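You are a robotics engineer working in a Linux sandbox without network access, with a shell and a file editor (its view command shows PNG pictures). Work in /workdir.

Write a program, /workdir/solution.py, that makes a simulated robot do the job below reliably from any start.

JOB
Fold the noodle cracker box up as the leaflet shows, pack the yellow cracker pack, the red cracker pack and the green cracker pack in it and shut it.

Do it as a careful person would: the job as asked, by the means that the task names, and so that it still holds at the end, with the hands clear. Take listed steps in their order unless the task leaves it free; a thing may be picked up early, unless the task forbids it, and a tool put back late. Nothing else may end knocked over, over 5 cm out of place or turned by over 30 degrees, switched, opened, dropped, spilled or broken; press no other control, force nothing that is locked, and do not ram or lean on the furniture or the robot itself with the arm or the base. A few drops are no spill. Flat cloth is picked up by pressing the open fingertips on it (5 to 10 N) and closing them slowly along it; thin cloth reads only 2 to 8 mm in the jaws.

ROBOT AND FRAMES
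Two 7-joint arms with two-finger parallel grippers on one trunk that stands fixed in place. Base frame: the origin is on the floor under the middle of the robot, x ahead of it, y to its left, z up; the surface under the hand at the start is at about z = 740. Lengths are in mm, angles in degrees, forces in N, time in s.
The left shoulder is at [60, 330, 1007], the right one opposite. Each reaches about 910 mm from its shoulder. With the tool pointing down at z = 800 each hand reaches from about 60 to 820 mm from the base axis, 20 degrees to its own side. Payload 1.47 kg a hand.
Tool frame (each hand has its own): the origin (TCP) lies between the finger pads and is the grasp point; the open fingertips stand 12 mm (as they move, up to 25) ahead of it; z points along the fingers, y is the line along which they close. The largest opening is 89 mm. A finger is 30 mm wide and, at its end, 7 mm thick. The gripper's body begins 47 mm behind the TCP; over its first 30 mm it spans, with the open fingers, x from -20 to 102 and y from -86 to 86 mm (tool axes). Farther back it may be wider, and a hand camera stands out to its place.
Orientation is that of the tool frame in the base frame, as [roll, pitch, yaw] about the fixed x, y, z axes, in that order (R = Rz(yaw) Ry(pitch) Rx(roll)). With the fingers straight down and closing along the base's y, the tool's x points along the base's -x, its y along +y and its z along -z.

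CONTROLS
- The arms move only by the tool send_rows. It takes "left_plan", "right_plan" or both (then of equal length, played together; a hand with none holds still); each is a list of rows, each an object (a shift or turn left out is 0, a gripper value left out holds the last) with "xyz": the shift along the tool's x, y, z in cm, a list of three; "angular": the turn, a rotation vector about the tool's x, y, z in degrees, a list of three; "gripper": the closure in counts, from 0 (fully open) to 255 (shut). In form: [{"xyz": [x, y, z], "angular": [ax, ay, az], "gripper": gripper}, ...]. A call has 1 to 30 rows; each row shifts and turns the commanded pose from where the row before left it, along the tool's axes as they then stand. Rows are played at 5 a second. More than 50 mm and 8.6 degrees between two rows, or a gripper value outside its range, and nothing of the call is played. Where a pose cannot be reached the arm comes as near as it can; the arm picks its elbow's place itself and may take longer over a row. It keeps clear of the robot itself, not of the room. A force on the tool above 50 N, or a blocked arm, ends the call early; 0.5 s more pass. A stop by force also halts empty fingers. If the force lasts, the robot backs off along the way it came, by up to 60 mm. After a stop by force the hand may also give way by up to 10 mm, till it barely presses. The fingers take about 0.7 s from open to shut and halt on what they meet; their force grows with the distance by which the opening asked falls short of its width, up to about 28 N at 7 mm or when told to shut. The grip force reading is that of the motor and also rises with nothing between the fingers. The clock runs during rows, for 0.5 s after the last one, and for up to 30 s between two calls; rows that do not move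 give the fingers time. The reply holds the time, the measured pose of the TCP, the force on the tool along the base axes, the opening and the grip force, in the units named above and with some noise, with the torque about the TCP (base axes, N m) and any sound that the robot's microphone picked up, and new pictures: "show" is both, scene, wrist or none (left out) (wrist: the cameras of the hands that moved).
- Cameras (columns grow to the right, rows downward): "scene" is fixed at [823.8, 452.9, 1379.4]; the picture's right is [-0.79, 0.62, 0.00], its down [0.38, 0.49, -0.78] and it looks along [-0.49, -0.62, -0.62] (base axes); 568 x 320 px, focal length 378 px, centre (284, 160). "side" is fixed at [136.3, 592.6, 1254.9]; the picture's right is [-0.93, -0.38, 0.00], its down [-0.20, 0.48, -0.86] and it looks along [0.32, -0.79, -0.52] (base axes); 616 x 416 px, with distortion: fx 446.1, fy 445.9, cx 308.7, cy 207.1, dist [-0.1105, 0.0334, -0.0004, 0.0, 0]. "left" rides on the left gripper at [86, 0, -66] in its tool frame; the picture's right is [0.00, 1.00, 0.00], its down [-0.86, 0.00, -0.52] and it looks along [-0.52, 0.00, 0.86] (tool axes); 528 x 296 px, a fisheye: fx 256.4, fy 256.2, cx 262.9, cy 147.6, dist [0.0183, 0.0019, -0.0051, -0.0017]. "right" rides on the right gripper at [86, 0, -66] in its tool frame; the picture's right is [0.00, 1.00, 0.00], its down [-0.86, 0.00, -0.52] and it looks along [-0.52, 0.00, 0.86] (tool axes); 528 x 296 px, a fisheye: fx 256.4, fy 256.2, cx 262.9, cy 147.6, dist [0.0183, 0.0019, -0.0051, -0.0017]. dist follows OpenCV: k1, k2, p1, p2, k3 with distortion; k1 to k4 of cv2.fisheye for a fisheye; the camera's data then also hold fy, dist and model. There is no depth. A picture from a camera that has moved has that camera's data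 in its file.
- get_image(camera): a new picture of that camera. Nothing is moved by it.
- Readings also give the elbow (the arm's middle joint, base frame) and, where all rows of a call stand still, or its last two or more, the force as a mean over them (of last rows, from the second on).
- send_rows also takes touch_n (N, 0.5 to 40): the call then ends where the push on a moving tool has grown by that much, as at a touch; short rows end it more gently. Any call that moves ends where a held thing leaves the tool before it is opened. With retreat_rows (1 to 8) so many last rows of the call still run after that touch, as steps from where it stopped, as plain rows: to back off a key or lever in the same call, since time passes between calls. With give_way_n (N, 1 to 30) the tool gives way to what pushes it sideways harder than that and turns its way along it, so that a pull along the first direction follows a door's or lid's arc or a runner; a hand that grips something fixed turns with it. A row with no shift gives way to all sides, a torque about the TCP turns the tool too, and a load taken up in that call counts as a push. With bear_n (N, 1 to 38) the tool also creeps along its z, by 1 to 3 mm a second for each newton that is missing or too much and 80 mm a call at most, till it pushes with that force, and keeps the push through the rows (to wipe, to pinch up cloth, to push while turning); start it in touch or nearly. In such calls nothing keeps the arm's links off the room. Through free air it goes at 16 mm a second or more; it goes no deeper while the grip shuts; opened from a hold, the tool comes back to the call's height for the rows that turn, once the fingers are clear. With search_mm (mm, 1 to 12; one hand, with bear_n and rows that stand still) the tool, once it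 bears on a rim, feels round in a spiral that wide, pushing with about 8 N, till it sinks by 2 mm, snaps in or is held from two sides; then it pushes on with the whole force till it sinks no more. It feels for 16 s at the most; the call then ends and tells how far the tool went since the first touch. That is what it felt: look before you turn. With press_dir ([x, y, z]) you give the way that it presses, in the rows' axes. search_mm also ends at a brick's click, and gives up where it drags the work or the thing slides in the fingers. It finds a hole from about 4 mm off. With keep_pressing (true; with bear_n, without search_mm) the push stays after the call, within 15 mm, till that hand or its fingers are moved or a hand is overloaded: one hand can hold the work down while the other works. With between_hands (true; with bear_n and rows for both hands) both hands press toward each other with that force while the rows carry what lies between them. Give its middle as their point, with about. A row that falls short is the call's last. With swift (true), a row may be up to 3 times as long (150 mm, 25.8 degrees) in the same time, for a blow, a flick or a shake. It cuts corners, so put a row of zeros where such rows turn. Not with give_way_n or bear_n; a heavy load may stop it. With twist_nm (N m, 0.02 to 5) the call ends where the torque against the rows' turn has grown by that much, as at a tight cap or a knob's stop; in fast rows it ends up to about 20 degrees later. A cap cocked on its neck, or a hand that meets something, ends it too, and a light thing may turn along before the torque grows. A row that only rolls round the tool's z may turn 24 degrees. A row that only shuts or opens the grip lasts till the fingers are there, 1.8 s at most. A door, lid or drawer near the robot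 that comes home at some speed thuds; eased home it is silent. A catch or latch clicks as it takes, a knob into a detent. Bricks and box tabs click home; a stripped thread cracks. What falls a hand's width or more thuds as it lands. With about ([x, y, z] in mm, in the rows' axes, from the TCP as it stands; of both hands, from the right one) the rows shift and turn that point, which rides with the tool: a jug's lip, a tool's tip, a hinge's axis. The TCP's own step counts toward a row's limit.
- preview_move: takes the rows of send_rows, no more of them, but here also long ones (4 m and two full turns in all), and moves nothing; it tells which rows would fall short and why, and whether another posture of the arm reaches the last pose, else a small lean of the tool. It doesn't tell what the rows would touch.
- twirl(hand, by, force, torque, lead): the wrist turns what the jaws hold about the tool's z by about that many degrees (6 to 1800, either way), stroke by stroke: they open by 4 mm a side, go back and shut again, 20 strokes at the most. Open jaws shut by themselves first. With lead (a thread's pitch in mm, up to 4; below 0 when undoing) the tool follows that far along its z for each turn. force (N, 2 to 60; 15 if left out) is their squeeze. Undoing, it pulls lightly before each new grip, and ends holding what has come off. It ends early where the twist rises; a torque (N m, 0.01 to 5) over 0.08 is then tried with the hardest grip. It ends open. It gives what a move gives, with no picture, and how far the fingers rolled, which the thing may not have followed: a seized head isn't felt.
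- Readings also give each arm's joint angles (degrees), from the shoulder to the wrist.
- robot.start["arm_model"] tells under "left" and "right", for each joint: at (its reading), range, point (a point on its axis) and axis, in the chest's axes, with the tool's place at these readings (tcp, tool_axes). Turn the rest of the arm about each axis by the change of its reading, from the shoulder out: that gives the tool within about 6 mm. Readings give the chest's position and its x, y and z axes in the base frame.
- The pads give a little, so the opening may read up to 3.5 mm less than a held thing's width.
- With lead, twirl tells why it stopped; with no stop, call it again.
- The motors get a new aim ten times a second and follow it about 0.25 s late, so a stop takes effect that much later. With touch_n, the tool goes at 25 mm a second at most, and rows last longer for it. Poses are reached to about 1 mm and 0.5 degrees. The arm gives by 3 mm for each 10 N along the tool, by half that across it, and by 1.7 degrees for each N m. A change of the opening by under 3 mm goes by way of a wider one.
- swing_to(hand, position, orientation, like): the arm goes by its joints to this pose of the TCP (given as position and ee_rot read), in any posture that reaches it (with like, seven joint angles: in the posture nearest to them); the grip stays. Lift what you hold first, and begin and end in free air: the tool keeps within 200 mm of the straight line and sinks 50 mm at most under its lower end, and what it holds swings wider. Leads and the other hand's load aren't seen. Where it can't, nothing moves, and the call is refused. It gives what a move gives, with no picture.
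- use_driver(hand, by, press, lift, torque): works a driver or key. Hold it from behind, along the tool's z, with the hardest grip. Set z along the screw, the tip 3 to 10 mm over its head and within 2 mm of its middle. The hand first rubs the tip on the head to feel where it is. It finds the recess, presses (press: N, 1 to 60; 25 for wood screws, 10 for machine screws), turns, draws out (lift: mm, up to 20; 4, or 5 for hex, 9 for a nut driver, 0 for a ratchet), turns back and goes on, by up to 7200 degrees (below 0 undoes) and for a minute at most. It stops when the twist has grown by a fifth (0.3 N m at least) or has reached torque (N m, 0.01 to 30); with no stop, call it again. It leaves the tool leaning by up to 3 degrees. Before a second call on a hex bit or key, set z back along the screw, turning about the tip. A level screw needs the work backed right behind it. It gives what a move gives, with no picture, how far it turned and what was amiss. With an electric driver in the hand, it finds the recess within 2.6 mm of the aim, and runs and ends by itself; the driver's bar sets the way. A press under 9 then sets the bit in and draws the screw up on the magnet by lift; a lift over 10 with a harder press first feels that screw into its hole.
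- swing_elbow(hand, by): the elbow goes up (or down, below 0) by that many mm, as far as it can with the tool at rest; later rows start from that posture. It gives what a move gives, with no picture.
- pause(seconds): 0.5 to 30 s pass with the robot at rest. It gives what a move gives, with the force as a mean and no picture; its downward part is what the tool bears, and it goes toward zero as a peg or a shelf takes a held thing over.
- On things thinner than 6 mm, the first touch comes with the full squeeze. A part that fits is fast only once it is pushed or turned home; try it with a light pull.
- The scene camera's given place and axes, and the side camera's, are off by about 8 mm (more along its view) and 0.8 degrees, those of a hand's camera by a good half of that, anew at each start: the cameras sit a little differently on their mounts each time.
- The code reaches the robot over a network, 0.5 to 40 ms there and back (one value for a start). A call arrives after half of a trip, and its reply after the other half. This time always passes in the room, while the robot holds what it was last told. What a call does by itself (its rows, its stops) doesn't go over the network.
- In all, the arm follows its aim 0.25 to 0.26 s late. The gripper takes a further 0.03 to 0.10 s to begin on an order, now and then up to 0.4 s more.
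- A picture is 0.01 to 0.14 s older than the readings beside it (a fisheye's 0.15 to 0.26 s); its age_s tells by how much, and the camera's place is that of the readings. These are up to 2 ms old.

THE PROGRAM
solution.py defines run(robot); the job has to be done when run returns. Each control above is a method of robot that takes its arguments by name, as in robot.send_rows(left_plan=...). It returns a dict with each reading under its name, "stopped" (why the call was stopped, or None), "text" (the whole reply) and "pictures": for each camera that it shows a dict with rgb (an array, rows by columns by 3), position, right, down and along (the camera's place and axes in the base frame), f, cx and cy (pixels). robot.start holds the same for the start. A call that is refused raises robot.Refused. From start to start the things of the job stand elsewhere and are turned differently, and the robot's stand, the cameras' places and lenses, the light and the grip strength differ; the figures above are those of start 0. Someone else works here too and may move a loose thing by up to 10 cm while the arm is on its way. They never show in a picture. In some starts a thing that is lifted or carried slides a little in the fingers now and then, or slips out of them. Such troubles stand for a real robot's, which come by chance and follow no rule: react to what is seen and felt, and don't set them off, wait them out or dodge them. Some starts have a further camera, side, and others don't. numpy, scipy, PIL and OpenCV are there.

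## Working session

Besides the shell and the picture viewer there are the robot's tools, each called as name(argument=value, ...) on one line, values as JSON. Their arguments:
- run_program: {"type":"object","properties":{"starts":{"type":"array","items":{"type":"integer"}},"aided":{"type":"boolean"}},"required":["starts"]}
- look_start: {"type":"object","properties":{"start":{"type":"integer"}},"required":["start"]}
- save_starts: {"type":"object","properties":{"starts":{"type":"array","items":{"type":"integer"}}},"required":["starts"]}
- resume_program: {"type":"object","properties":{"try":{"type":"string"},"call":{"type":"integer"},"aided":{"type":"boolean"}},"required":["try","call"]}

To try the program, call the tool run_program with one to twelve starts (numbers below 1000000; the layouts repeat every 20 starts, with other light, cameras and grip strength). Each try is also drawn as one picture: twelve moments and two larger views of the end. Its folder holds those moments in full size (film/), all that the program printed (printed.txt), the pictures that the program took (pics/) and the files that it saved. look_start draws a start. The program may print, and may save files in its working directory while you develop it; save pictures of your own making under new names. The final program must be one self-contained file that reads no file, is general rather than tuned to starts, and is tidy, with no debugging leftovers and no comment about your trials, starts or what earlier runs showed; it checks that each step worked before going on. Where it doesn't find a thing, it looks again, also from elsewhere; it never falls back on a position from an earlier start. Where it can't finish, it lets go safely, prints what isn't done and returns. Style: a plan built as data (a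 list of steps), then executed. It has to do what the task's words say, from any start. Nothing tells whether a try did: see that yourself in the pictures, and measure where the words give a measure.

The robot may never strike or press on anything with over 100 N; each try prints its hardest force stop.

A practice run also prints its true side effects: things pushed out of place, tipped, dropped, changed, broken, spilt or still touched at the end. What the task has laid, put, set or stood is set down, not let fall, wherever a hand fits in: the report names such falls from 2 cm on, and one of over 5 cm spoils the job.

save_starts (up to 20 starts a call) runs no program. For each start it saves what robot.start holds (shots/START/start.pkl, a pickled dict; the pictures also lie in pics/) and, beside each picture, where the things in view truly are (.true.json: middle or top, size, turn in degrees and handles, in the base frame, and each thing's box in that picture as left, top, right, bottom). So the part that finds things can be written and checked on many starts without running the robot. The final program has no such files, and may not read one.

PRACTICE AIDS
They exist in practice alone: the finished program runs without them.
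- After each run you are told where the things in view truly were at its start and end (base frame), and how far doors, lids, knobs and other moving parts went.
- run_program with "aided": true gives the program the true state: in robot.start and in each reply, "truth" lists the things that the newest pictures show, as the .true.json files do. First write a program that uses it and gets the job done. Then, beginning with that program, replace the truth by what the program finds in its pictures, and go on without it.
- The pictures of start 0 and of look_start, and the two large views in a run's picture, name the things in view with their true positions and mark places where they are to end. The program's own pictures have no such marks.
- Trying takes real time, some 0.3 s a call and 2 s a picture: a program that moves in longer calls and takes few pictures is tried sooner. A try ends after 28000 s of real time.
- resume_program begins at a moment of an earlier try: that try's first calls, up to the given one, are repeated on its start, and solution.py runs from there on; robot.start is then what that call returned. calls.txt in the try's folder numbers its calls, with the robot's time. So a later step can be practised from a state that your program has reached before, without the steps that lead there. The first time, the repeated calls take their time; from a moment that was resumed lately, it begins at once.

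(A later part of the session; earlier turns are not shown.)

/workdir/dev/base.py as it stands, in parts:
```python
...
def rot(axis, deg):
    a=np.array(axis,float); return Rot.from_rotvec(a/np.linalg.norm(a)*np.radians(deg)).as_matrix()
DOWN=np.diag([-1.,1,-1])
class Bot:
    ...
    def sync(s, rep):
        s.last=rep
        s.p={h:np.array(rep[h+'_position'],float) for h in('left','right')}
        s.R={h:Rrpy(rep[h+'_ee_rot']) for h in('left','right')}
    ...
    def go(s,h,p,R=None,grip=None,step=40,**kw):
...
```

run_program(starts=[2], aided=true)

```text
start 2: the program ran to its end; ended at 44 s after 47 calls; force stops 0; side effects: none; picture: runs/002_start2/film.png
truly, at the start (base frame, mm): noodle cracker box middle [431.0, -72.0, 741.0], turned -174.0 degrees; yellow cracker pack middle [332.0, 180.0, 750.0], turned -6.0 degrees; noodle cracker box inside top [431.0, -73.0, 743.0], turned -174.0 degrees; red cracker pack middle [356.0, 298.0, 750.0], turned -158.0 degrees; green cracker pack middle [537.0, 257.0, 750.0], turned 62.0 degrees; noodle cracker box back wall middle [443.0, -182.0, 741.0], turned to -0.0 degrees (shut 90.0, open 0.0); noodle cracker box left side middle [556.0, -58.0, 741.0], turned to 0.0 degrees (shut 90.0, open 0.0); noodle cracker box left back ear middle [567.0, -168.0, 741.0], turned to 0.0 degrees (shut 90.0, open 0.0); noodle cracker box right side middle [306.0, -85.0, 741.0], turned to 0.0 degrees (shut 90.0, open 0.0); noodle cracker box right back ear middle [318.0, -195.0, 741.0], turned to 0.0 degrees (shut 90.0, open 0.0); noodle cracker box front wall middle [419.0, 38.0, 741.0], turned to -0.0 degrees (shut 90.0, open 0.0); bamboo slat middle [405.0, 392.0, 756.0], turned 0.0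 degrees; noodle cracker box lid middle [454.0, -287.0, 741.0], turned to 0.0 degrees (shut 90.0, open 0.0); bamboo slat middle [405.0, 446.0, 756.0], turned 0.0 degrees; noodle cracker box wall top middle [416.0, 66.0, 741.0], turned to -0.0 degrees (shut 90.0, open 0.0); box leaflet middle [712.0, -77.0, 873.0], turned -93.0 degrees
truly, at the end (base frame, mm): noodle cracker box middle [431.0, -72.0, 741.0], turned -174.0 degrees; yellow cracker pack middle [332.0, 180.0, 750.0], turned -6.0 degrees; noodle cracker box inside top [431.0, -73.0, 743.0], turned -174.0 degrees; red cracker pack middle [356.0, 298.0, 750.0], turned -158.0 degrees; green cracker pack middle [537.0, 257.0, 750.0], turned 62.0 degrees; noodle cracker box lid middle [454.0, -287.0, 741.0], turned to 0.0 degrees (shut 90.0, open 0.0); noodle cracker box right lid wing middle [340.0, -302.0, 741.0], turned to 0.0 degrees (shut 90.0, open 0.0); noodle cracker box lid flap middle [465.0, -387.0, 741.0], turned to 0.0 degrees (shut 90.0, open 0.0); noodle cracker box back wall middle [443.0, -182.0, 741.0], turned to -0.0 degrees (shut 90.0, open 0.0); noodle cracker box right back ear middle [318.0, -195.0, 741.0], turned to 0.0 degrees (shut 90.0, open 0.0); noodle cracker box left lid wing middle [569.0, -277.0, 741.0], turned to 0.0 degrees (shut 90.0, open 0.0); noodle cracker box left back ear middle [567.0, -168.0, 741.0], turned to 0.0 degrees (shut 90.0, open 0.0); noodle cracker box right side middle [306.0, -85.0, 741.0], turned to 0.0 degrees (shut 90.0, open 0.0); noodle cracker box left side middle [556.0, -58.0, 741.0], turned to 0.0 degrees (shut 90.0, open 0.0); bamboo slat middle [405.0, 392.0, 756.0], turned 0.0 degrees; bamboo slat middle [405.0, 446.0, 756.0], turned 0.0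 degrees
truly, parts that move: noodle cracker box back wall turns from 90 (shut) to 0 (open) degrees: -0 at the start, -0 to -0 on the way, -0 at the end; noodle cracker box left side turns from 90 (shut) to 0 (open) degrees: 0 at the start, 0 to 0 on the way, 0 at the end; noodle cracker box left back ear turns from 90 (shut) to 0 (open) degrees: 0 at the start, 0 to 0 on the way, 0 at the end; noodle cracker box right side turns from 90 (shut) to 0 (open) degrees: 0 at the start, 0 to 0 on the way, 0 at the end; noodle cracker box right back ear turns from 90 (shut) to 0 (open) degrees: 0 at the start, 0 to 0 on the way, 0 at the end; noodle cracker box front wall turns from 90 (shut) to 0 (open) degrees: -0 at the start, -0 to -0 on the way, -0 at the end; noodle cracker box lid turns from 90 (shut) to 0 (open) degrees: 0 at the start, 0 to 0 on the way, 0 at the end; noodle cracker box wall top turns from 90 (shut) to 0 (open) degrees: -0 at the start, -0 to -0 on the way, -0 at the end
0, 37.0, 0.2, 98.3, -145.4]
right_elbow: [319.6, -188.6, 1053.1]
right joints allow a turn about the tool's z of: [330.0, -30.0]
chest position: [0.0, -0.1, 1006.9]
chest axes: [[1.0, 0.0, 0.0], [0.0, 1.0, 0.0], [0.0, 0.0, 1.0]]
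clock: 37.0
left_position: [331.3, 300.9, 1071.8]
left_ee_rot: [-180.0, 0.0, -179.9]
left_wrist_force: [-0.2, -0.2, 0.5]
left_torque: [-0.02, 0.04, 0.03]
left_grip_width: 88.7
left_grip_force: 0.0
left_joint angles: [56.9, -50.9, -30.8, 132.8, -23.5, 93.5, -145.1]
left_elbow: [-26.3, 512.0, 1226.9]
right_position: [401.3, 38.8, 778.6]
right_ee_rot: [-179.9, -31.1, 179.7]
right_wrist_force: [-0.4, -0.1, -0.2]
right_torque: [0.01, 0.01, 0.0]
right_grip_width: 88.8
right_grip_force: 0.1
right_joint angles: [22.0, 41.0, 20.9, 94.6, 6.7, 70.6, -142.4]
right_elbow: [263.3, -227.6, 1195.4]
right joints allow a turn about the tool's z of: [340.0, -70.0]
chest position: [0.0, -0.1, 1006.9]
chest axes: [[1.0, 0.0, 0.0], [0.0, 1.0, 0.0], [0.0, 0.0, 1.0]]
clock: 40.5
left_position: [331.3, 301.0, 1071.8]
left_ee_rot: [-180.0, 0.0, -179.9]
left_wrist_force: [0.4, -0.2, -0.8]
left_torque: [0.02, -0.01, 0.0]
left_grip_width: 88.7
left_grip_force: 0.1
left_joint angles: [56.9, -50.9, -30.8, 132.8, -23.5, 93.5, -145.1]
left_elbow: [-26.3, 512.0, 1226.9]
right_position: [397.6, -179.0, 779.5]
right_ee_rot: [179.9, -31.1, -180.0]
right_wrist_force: [-0.3, 0.4, -0.4]
right_torque: [0.0, -0.02, 0.02]
right_grip_width: 88.8
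right_grip_force: 0.0
right_joint angles: [4.6, 22.6, 14.6, 121.9, 4.9, 65.7, -163.6]
right_elbow: [217.7, -308.2, 1260.3]
right joints allow a turn about the tool's z of: [360.0, -10.0]
chest position: [0.0, -0.1, 1006.9]
chest axes: [[1.0, 0.0, 0.0], [0.0, 1.0, 0.0], [0.0, 0.0, 1.0]]
clock: 42.8
left_position: [331.2, 301.3, 1071.6]
left_ee_rot: [-180.0, 0.0, -179.9]
left_wrist_force: [-0.6, 0.4, 0.3]
left_torque: [-0.04, 0.02, 0.02]
left_grip_width: 88.7
left_grip_force: 0.0
left_joint angles: [56.9, -50.9, -30.8, 132.8, -23.5, 93.5, -145.1]
left_elbow: [-26.3, 512.0, 1226.9]
right_position: [400.1, -317.8, 778.6]
right_ee_rot: [179.8, -31.0, -179.6]
right_wrist_force: [0.3, 0.2, 0.4]
right_torque: [-0.05, -0.04, 0.05]
right_grip_width: 88.8
right_grip_force: 0.0
right_joint angles: [-12.7, 19.4, 14.5, 126.6, -3.9, 65.6, -175.4]
right_elbow: [207.5, -350.4, 1265.2]
right joints allow a turn about the tool's z of: [360.0, 0.0]
chest position: [0.0, 0.2, 1006.9]
chest axes: [[1.0, 0.0, 0.0], [0.0, 1.0, -0.0003], [0.0, 0.0003, 1.0]]
```

```bash
cd /workdir; ls -R runs/002_start2 | head -80; head -c 6000 runs/002_start2/printed.txt; cat runs/002_start2/calls.txt | head -20
```

```text
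runs/002_start2:
calls.txt
film
film.png
log.pkl
pics
printed.txt
solution.py

runs/002_start2/film:
00_0s.png
01_5s.png
02_11s.png
03_11s.png
04_16s.png
05_22s.png
06_27s.png
07_33s.png
08_38s.png
09_38s.png
10_44s.png
11_44s.png

runs/002_start2/pics:
000_left.json
000_left.png
000_right.json
000_right.png
000_scene.json
000_scene.png
000_side.json
000_side.png
004_right.json
004_right.png
008_right.json
008_right.png
011_right.json
011_right.png
015_right.json
015_right.png
018_right.json
018_right.png
022_right.json
022_right.png
025_right.json
025_right.png
030_right.json
030_right.png
034_right.json
034_right.png
037_right.json
037_right.png
041_right.json
041_right.png
044_right.json
044_right.png
048_right.json
048_right.png
051_right.json
051_right.png
055_right.json
055_right.png
[{"name": "noodle cracker box", "centre": [431.0, -72.0, 741.0], "size": [203.0, 173.0, 3.0], "yaw": -174.0, "tilt": 0, "foot_top_z": [740.0, 743.0]}, {"name": "yellow cracker pack", "centre": [332.0, 180.0, 750.0], "size": [125.0, 52.0, 20.0], "yaw": -6.0, "tilt": 0, "foot_top_z": [740.0, 760.0]}, {"name": "noodle cracker box inside", "top": [431.0, -73.0, 743.0], "size": [176.0, 136.0], "yaw": -174.0}, {"name": "red cracker pack", "centre": [356.0, 298.0, 750.0], "size": [125.0, 52.0, 20.0], "yaw": -158.0, "tilt": 0, "foot_top_z": [740.0, 760.0]}, {"name": "green cracker pack", "centre": [537.0, 257.0, 750.0], "size": [125.0, 52.0, 20.0], "yaw": 62.0, "tilt": 0, "foot_top_z": [740.0, 760.0]}, {"name": "noodle cracker box back wall", "centre": [443.0, -182.0, 741.0], "moves": "turns", "axis": [-0.99, -0.11, 0.0], "pivot": [440.0, -158.0, 741.0], "now": -0.0, "shut_open": [90.0, 0.0]}, {"name": "noodle cracker box left side", "centre": [556.0, -58.0, 741.0], "moves": "turns", "axis": [0.11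, -0.99, 0.0], "pivot": [532.0, -61.0, 741.0], "now": 0.0, "shut_open": [90.0, 0.0]}, {"name": "noodle cracker box left back ear", "centre": [567.0, -168.0, 741.0], "handles": [[560.0, -189.0, 741.0]], "moves": "turns", "axis": [-0.99, -0.11, 0.0], "pivot": [565.0, -141.0, 741.0], "now": 0.0, "shut_open": [90.0, 0.0]}, {"name": "noodle cracker box right side", "centre": [306.0, -85.0, 741.0], "moves": "turns", "axis": [-0.11, 0.99, 0.0], "pivot": [330.0, -83.0, 741.0], "now": 0.0, "shut_open": [90.0, 0.0]}, {"name": "noodle cracker box right back ear", "centre": [318.0, -195.0, 741.0], "handles": [[324.0, -215.0, 741.0]], "moves": "turns", "axis": [-0.99, -0.11, 0.0], "pivot": [314.0, -168.0, 741.0], "now": 0.0, "shut_open": [90.0, 0.0]}, {"name": "noodle cracker box front wall", "centre": [419.0, 38.0, 741.0], "moves": "turns", "axis": [0.99, 0.11, 0.0], "pivot": [421.0, 14.0, 741.0], "now": -0.0, "shut_open": [90.0, 0.0]}, {"name": "bamboo slat", "centre": [405.0, 392.0, 756.0], "size": [200.0, 24.0, 8.0], "yaw": 0.0, "tilt": 0, "foot_top_z": [752.0, 760.0]}, {"name": "noodle cracker box lid", "centre": [454.0, -287.0, 741.0], "moves": "turns", "axis": [-0.99, -0.11, 0.0], "pivot": [445.0, -206.0, 741.0], "now": 0.0, "shut_open": [90.0, 0.0]}, {"name": "bamboo slat", "centre": [405.0, 446.0, 756.0], "size": [200.0, 24.0, 8.0], "yaw": 0.0, "tilt": 0, "foot_top_z": [752.0, 760.0]}, {"name": "noodle cracker box wall top", "centre": [416.0, 66.0, 741.0], "moves": "turns", "axis": [0.99, 0.11, 0.0], "pivot": [416.0, 62.0, 741.0], "now": -0.0, "shut_open": [90.0, 0.0]}, {"name": "box leaflet", "centre": [712.0, -77.0, 873.0], "size": [420.0, 193.0, 265.0], "yaw": -93.0, "tilt": 0, "foot_top_z": [740.0, 1005.0]}]
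clock: 2.9
left_position: [331.6, 300.5, 1071.9]
left_ee_rot: [-180.0, 0.0, -179.9]
left_wrist_force: [-0.1, -0.4, -0.1]
left_torque: [0.0, -0.01, -0.03]
left_grip_width: 88.7
left_grip_force: 0.0
left_joint angles: [57.0, -50.8, -30.8, 132.7, -23.5, 93.5, -145.1]
left_elbow: [-26.3, 512.0, 1226.9]
right_position: [538.2, -70.0, 995.1]
right_ee_rot: [-179.8, 34.7, -180.0]
right_wrist_force: [0.7, -0.2, -0.1]
right_torque: [0.03, -0.01, -0.03]
right_grip_width: 88.8
right_grip_force: 0.0
right_joint angles: [29.6, -3.3, 2.9, 127.1, -36.2, 31.1, -120.3]
right_elbow: [88.6, -311.2, 1303.2]
right joints allow a turn about the tool's z of: [290.0, -50.0]
chest position: [0.0, -0.1, 1006.9]
chest axes: [[1.0, 0.0, 0.0], [0.0, 1.0, 0.0], [0.0, 0.0, 1.0]]
clock: 5.2
left_position: [331.5, 300.9, 1071.8]
left_ee_rot: [-180.0, 0.0, -179.9]
left_wrist_force: [0.8, -0.5, -0.7]
left_torque: [-0.04, 0.02, -0.02]
left_grip_width: 88.7
left_grip_force: 0.0
left_joint angles: [57.0, -50.9, -30.8, 132.7, -23.5, 93.5, -145.1]
left_elbow: [-26.3, 512.0, 1226.9]
right_position: [609.7, -199.3, 995.2]
right_ee_rot: [179.6, 35.1, 179.9]
right_wrist_force: [0.2, -0.1, 0.1]
right_torque: [-0.01, -0.02, 0.02]
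right_grip_width: 88.8
right_grip_force: 0.0
right_joint angles: [22.0, -1.5, -8.0, 128.0, -22.8, 20.7, -147.1]
right_elbow: [100.7, -322.1, 1302.8]
right joints allow a turn about the tool's z of: [320.0, -30.0]
chest position: [0.0, 0.0, 1006.9]
chest axes: [[1.0, 0.0, 0.0], [0.0, 1.0, -0.0001], [0.0, 0.0001, 1.0]]
clock: 7.5
left_position: [331.6, 300.8, 1071.9]
left_ee_rot: [179.9, 0.0, -179.9]
left_wrist_force: [-0.5, 0.5, -0.3]
left_torque: [0.0, -0.04, 0.04]
left_grip_width: 88.7
left_grip_force: 0.0
left_joint angles: [57.0, -50.9, -30.8, 132.7, -23.5, 93.5, -145.1]
left_elbow: [-26.3, 512.0, 1226.9]
right_position: [608.1, -70.1, 995.9]
right_ee_rot: [-179.4, 35.1, -179.8]
right_wrist_force: [0.4, -0.5, 0.0]
right_torque: [0.04, 0.02, 0.02]
right_grip_width: 88.8
right_grip_force: 0.1
right_joint angles: [29.4, 7.4, -0.9, 115.1, -33.6, 30.4, -126.3]
right_elbow: [139.0, -291.7, 1292.8]
right joints allow a turn about the tool's z of: [360.0, -50.0]
chest position: [0.0, -0.2, 1006.9]
chest axes: [[1.0, 0.0, 0.0], [0.0, 1.0, 0.0001], [0.0, -0.0001, 1.0]]
clock: 10.6
left_position: [331.5, 300.9, 1071.9]
left_ee_rot: [-180.0, 0.0, -179.9]
left_wrist_force: [-0.1, 0.9, -0.8]
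left_torque: [-0.02, 0.01, -0.03]
left_grip_width: 88.7
left_grip_force: 0.0
left_joint angles: [57.0, -50.9, -30.8, 132.7, -23.5, 93.5, -145.1]
left_elbow: [-26.3, 512.0, 1226.9]
right_position: [607.5, 58.9, 994.8]
right_ee_rot: [179.7, 34.9, 179.8]
right_wrist_force: [0.2, 1.2, 0.3]
right_torque: [0.03, 0.02, -0.01]
right_grip_width: 88.8
right_grip_force: 0.1
right_joint angles: [37.3, 21.2, 3.6, 95.3, -36.2, 41.2, -116.5]
right_elbow: [181.0, -232.4, 1260.4]
right joints allow a turn about the tool's z of: [340.0, -60.0]
chest position: [0.0, -0.1, 1006.9]
chest axes: [[1.0, 0.0, 0.0], [0.0, 1.0, 0.0], [0.0, 0.0, 1.0]]
clock: 12.8
left_position: [331.6, 300.9, 1071.9]
left_ee_rot: [-180.0, 0.0, -179.9]
left_wrist_force: [-0.4, -0.6, 0.6]
left_torque: [0.01, 0.02, -0.02]
left_grip_width: 88.7
left_grip_force: 0.1
left_joint angles: [57.0, 1 1.3 s send_rows
2 2.9 s send_rows
3 3.9 s pause
4 3.9 s get_image
5 5.2 s send_rows
6 6.2 s pause
7 6.2 s get_image
8 7.5 s send_rows
9 8.5 s pause
10 8.5 s get_image
11 10.6 s send_rows
12 11.6 s pause
13 11.6 s get_image
14 12.8 s send_rows
15 13.8 s pause
16 13.8 s get_image
17 15.9 s send_rows
18 16.9 s pause
19 16.9 s get_image
20 18.4 s send_rows
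```

View /workdir/runs/002_start2/film.png

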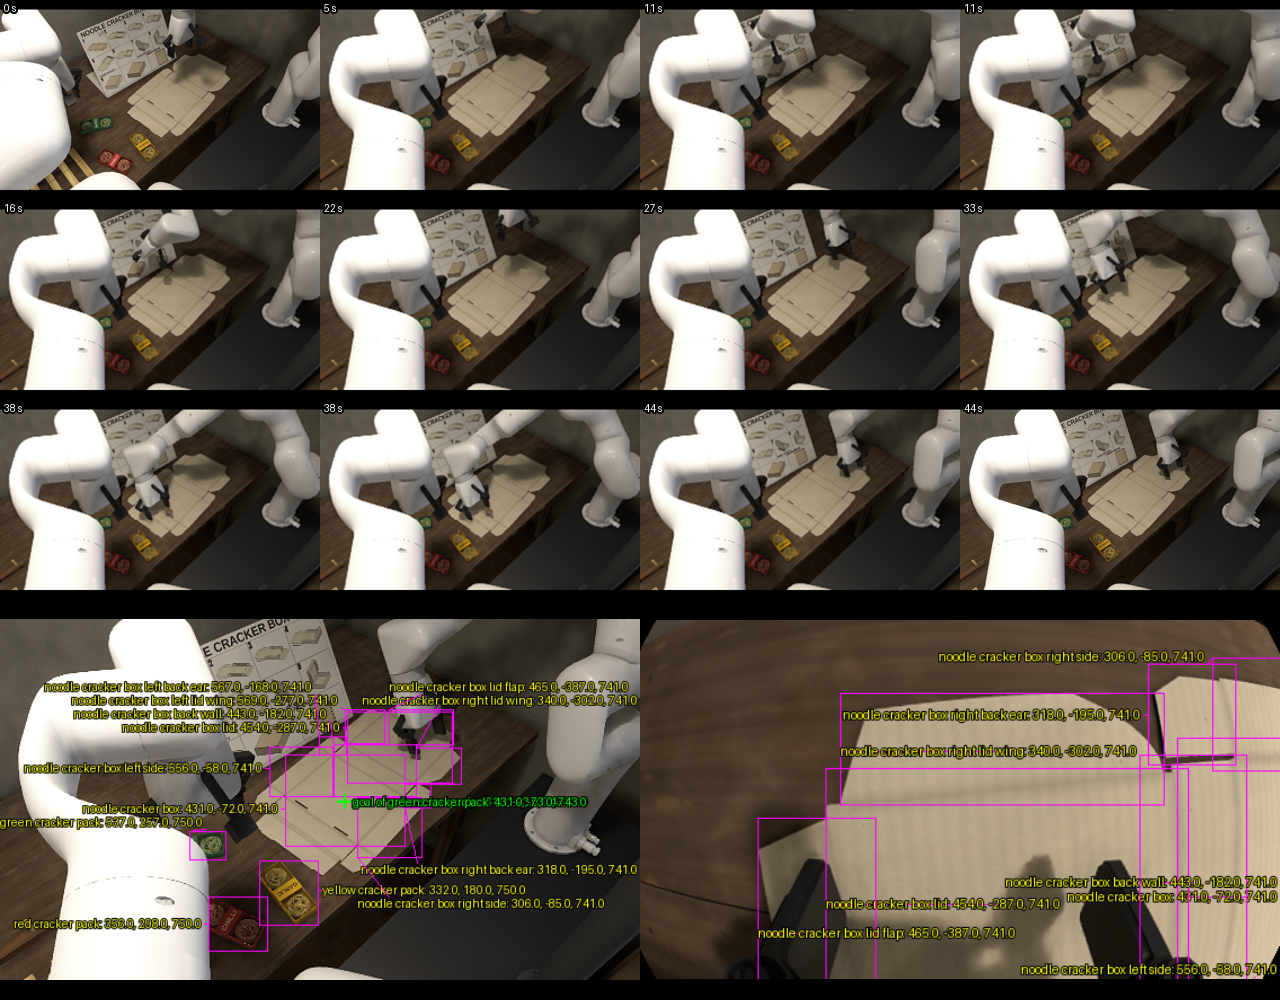

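```bash
cd /workdir; python3 -c "
import cv2,numpy as np
d='runs/002_start2/pics/'
def L(n,s=2): return cv2.resize(cv2.imread(d+n+'_right.png')[::-1,::-1],None,fx=s,fy=s,interpolation=cv2.INTER_CUBIC)
cv2.imwrite('pics/leaf1.png',np.vstack([np.hstack([L('004'),L('011')]),np.hstack([L('015'),L('008')]),np.hstack([L('018'),L('025')])]))
"
```

```text
(no output)
```

View /workdir/pics/leaf1.png

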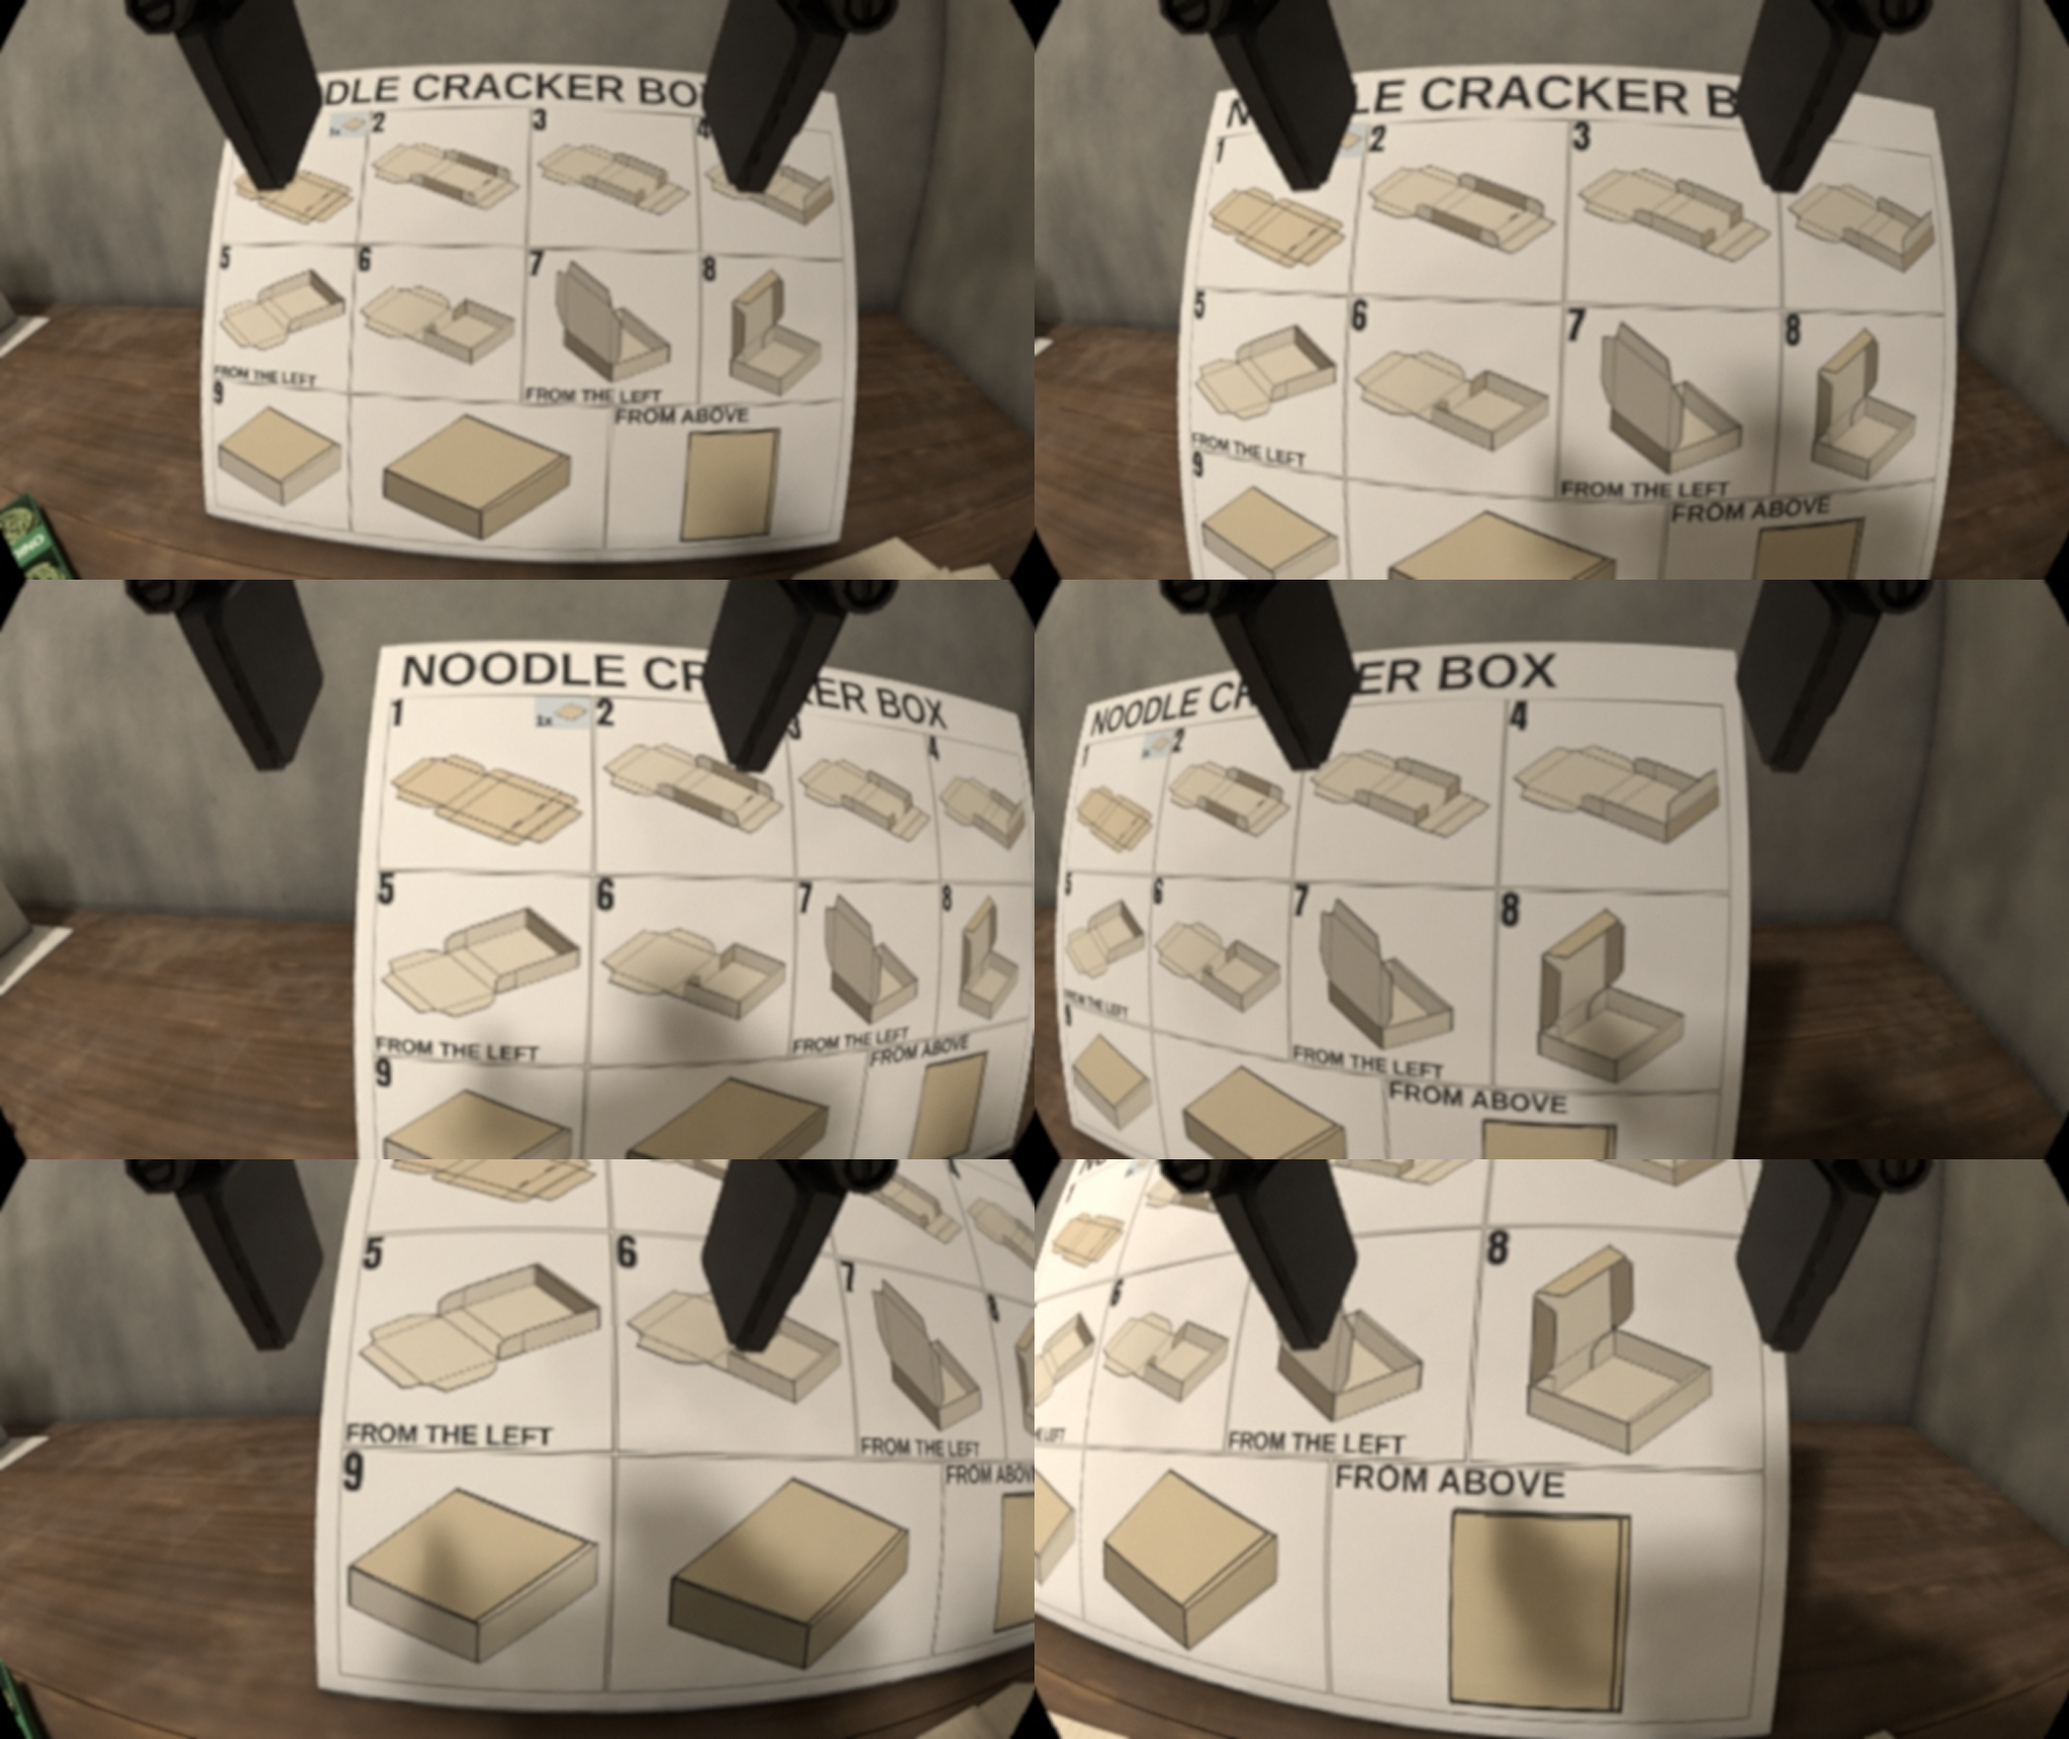

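```bash
cd /workdir; cat > dev/cam.py <<'EOF'
import numpy as np, cv2
def project(pic, P):
    P=np.asarray(P,float); d=P-np.asarray(pic['position'])
    x=d@np.asarray(pic['right']); y=d@np.asarray(pic['down']); z=d@np.asarray(pic['along'])
    f=pic['f']; fy=pic.get('fy',f); m=pic.get('model'); k=pic.get('dist')
    if m=='fisheye':
        r=np.hypot(x,y)+1e-9; t=np.arctan2(r,z); t2=t*t
        td=t*(1+t2*(k[0]+t2*(k[1]+t2*(k[2]+t2*k[3]))))
        td=np.where(t>1.35,10,td)
        a=x/r*td; b=y/r*td
    else:
        z=np.where(z>1,z,1e-3); a=x/z; b=y/z
        if m=='radial':
            r2=a*a+b*b; s=1+r2*(k[0]+r2*(k[1]+r2*k[4]))
            a,b=a*s+2*k[2]*a*b+k[3]*(r2+2*a*a), b*s+k[2]*(r2+2*b*b)+2*k[3]*a*b
    return np.stack([f*a+pic['cx'],fy*b+pic['cy']],-1)
def ortho(pic,o,ex,ey,xr,yr,res):
    xs=np.arange(xr[0],xr[1],res); ys=np.arange(yr[0],yr[1],res)
    P=np.asarray(o,float)+xs[None,:,None]*np.asarray(ex)+ys[:,None,None]*np.asarray(ey)
    uv=project(pic,P).astype(np.float32)
    return cv2.remap(np.ascontiguousarray(pic['rgb']),uv[...,0]-0.0,uv[...,1]-0.0,cv2.INTER_CUBIC)
EOF
python3 -c "
import sys;sys.path.insert(0,'dev')
from cam import *
import pickle
log=pickle.load(open('runs/002_start2/log.pkl','rb'))
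print(log[-1].keys())
a=np.radians(6.2); ex=np.array([np.cos(a),np.sin(a),0]); ey=np.array([-np.sin(a),np.cos(a),0])
o=np.array([431,-72,743.])
ims=[]
for i in [7,8,9,10]:
    im=ortho(log[i]['pictures']['right'],o,ey,ex,(-360,220),(-170,170),0.6)
    ims.append(im)
cv2.imwrite('pics/o1.png',np.vstack([np.hstack(ims[:2]),np.hstack(ims[2:])])[...,::-1])
import json
T={}
for r in log:
    for t in r['truth']: T[t['name']]=t
for n,t in T.items():
    if 'noodle' in n:
        f=lambda p:np.round([(np.array(p)-o)@ex,(np.array(p)-o)@ey,p[2]],1)
        print(n,'c',f(t.get('centre',t.get('top'))),'piv',f(t['pivot']) if 'pivot' in t else '', 'h',[f(h) for h in t.get('handles',[])],t.get('shut_open'))
"
```

```text
dict_keys(['stopped', 'text', 'taken', 'truth', 'pictures'])
noodle cracker box c [  0.   0. 741.] piv  h [] None
noodle cracker box inside c [-1.00e-01 -1.00e+00  7.43e+02] piv  h [] None
noodle cracker box left side c [1.258e+02 4.000e-01 7.410e+02] piv [101.6   0.  741. ] h [] [90.0, 0.0]
noodle cracker box left back ear c [ 124.8 -110.1  741. ] piv [125.8 -83.1 741. ] h [array([ 115.6, -130.2,  741. ])] [90.0, 0.0]
noodle cracker box left front ear c [125.  113.2 741. ] piv [125.8  83.9 741. ] h [array([115.3, 135.3, 741. ])] [90.0, 0.0]
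noodle cracker box back wall c [   0.  -110.7  741. ] piv [-3.00e-01 -8.65e+01  7.41e+02] h [] [90.0, 0.0]
noodle cracker box front wall c [ -0.  110.7 741. ] piv [-7.00e-01  8.66e+01  7.41e+02] h [] [90.0, 0.0]
noodle cracker box wall top c [ -0.  138.8 741. ] piv [-4.000e-01  1.348e+02  7.410e+02] h [] [90.0, 0.0]
noodle cracker box inner wall c [-2.00e-01  1.65e+02  7.41e+02] piv [-7.000e-01  1.419e+02  7.410e+02] h [array([-4.000e-01,  1.811e+02,  7.410e+02])] [90.0, 0.0]
noodle cracker box left lid wing c [ 115.1 -218.7  741. ] piv [  97.3 -215.8  741. ] h [array([ 128.9, -230.3,  741. ])] [90.0, 0.0]
noodle cracker box lid c [-4.000e-01 -2.162e+02  7.410e+02] piv [-6.000e-01 -1.347e+02  7.410e+02] h [] [90.0, 0.0]
noodle cracker box lid flap c [-2.000e-01 -3.168e+02  7.410e+02] piv [-2.000e-01 -2.977e+02  7.410e+02] h [array([-5.000e-01, -3.289e+02,  7.410e+02])] [90.0, 0.0]
noodle cracker box right front ear c [-125.6  112.2  741. ] piv [-126.8   83.2  741. ] h [array([-121. ,  135.9,  741. ])] [90.0, 0.0]
noodle cracker box right lid wing c [-115.3 -218.8  741. ] piv [ -96.9 -215.8  741. ] h [array([-129.6, -230.3,  741. ])] [90.0, 0.0]
noodle cracker box right back ear c [-125.6 -110.1  741. ] piv [-126.7  -82.8  741. ] h [array([-121.8, -130.6,  741. ])] [90.0, 0.0]
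noodle cracker box right side c [-1.257e+02  6.000e-01  7.410e+02] piv [-101.6   -0.   741. ] h [] [90.0, 0.0]
```

View /workdir/pics/o1.png

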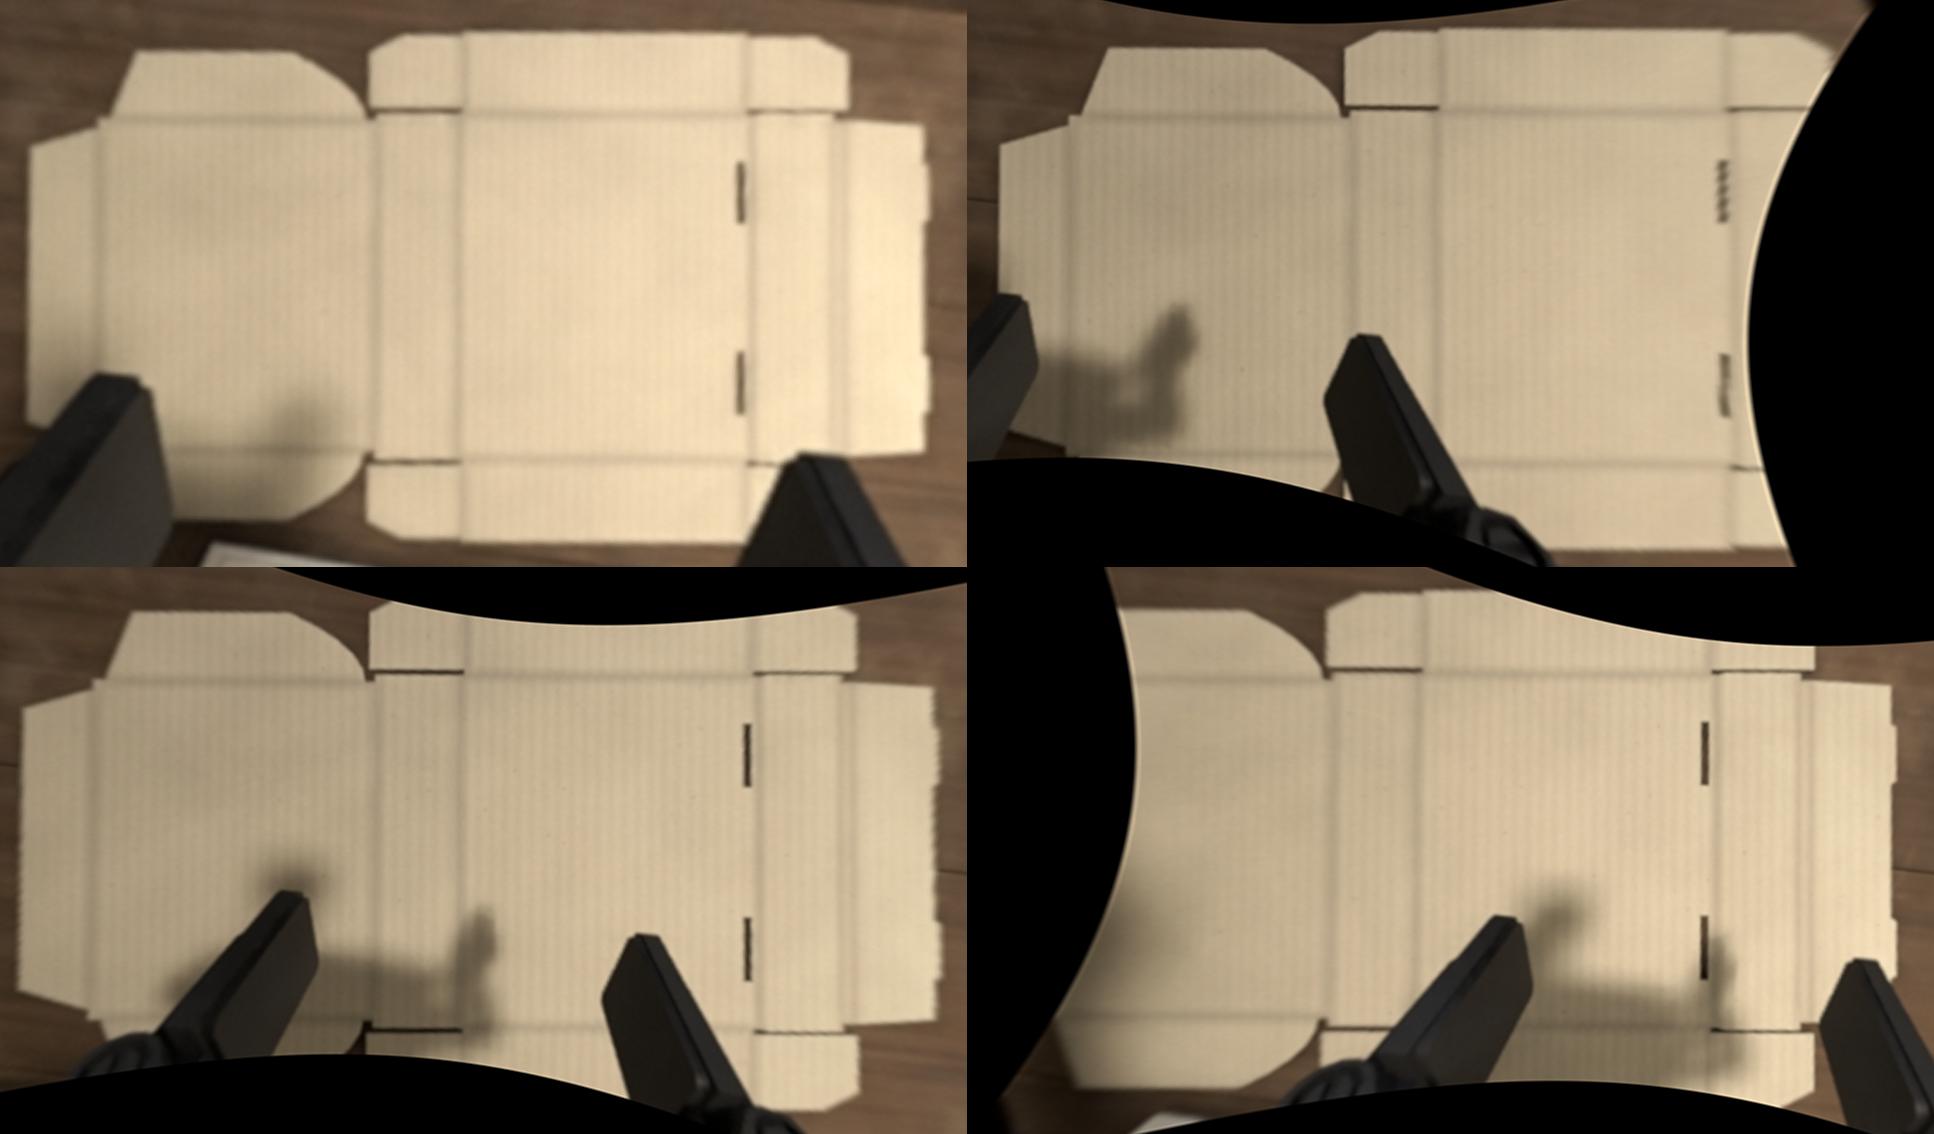

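```bash
cd /workdir; cat > dev/e2.py <<'EOF'
def run(robot):
    b=Bot(robot); log=[]
    def S(tag,rep,h='right'):
        print(tag,rep['clock'],rep[h+'_position'],rep[h+'_ee_rot'],rep[h+'_wrist_force'],rep[h+'_grip_width'],rep[h+'_grip_force'],rep['stopped'])
    def pic(c):
        robot.pause(seconds=0.5); r=robot.get_image(camera=c); r['state']=b.last; log.append(r)
    b.go('right',[430,-150,950],DOWN)
    # left camera looks along -y at right gripper
    Rl=rot([1,0,0],-59)@rot([0,0,1],-90)@DOWN
    cam=np.array([430,50,965.]); b.go('left',cam-Rl@np.array([86,0,-66])+[0,40,0],Rl)
    pic('left')
    b.go('right',[430,-150,950],DOWN,grip=255); robot.pause(seconds=1); b.sync(robot.pause(seconds=0.5)); pic('left')
    b.go('right',[430,-150,950],rot([0,0,1],-90)@DOWN); pic('left')
    b.go('right',[430,-150,950],rot([0,0,1],-90)@DOWN,grip=0);robot.pause(seconds=1); b.sync(robot.pause(seconds=0.5)); pic('left')
    b.go('left',[350,200,1000],DOWN)
    for g in (30,60,100,150,200,230,245,255):
        S(g,robot.send_rows(right_plan=[{'gripper':g}]))
    b.go('right',[430,-72,800],DOWN)
    for i in range(3): S('zero',robot.send_rows(right_plan=[{}]))
    for i in range(3): S('1mm',robot.send_rows(right_plan=[{'xyz':[0.1,0,0]}]))
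    S('touch',robot.send_rows(right_plan=[{'xyz':[0,0,0.3]}]*20,touch_n=3))
    for i in range(2): S('zero',robot.send_rows(right_plan=[{}]*3))
    for i in range(4): S('down1',robot.send_rows(right_plan=[{'xyz':[0,0,0.1]},{},{}]))
    for i in range(3): S('zero',robot.send_rows(right_plan=[{}]*3))
    for i in range(4): S('side',robot.send_rows(right_plan=[{'xyz':[0,-0.3,0]},{},{}]))
    pic('scene'); print([t for t in log[-1]['truth'] if t['name']=='noodle cracker box'])
    S('up',robot.send_rows(right_plan=[{'xyz':[0,0,-3]},{'gripper':0},{},{},{},{}]))
    S('touch',robot.send_rows(right_plan=[{'xyz':[0,0,0.3]}]*20,touch_n=3))
    S('up',robot.send_rows(right_plan=[{'xyz':[0,0,-3]}]))
    print(robot.preview_move(right_plan=[{'xyz':[-60,0,0]}]))
    pickle.dump(log,open('log.pkl','wb'))
EOF
cat dev/base.py dev/e2.py > solution.py
```

```text
(no output)
```

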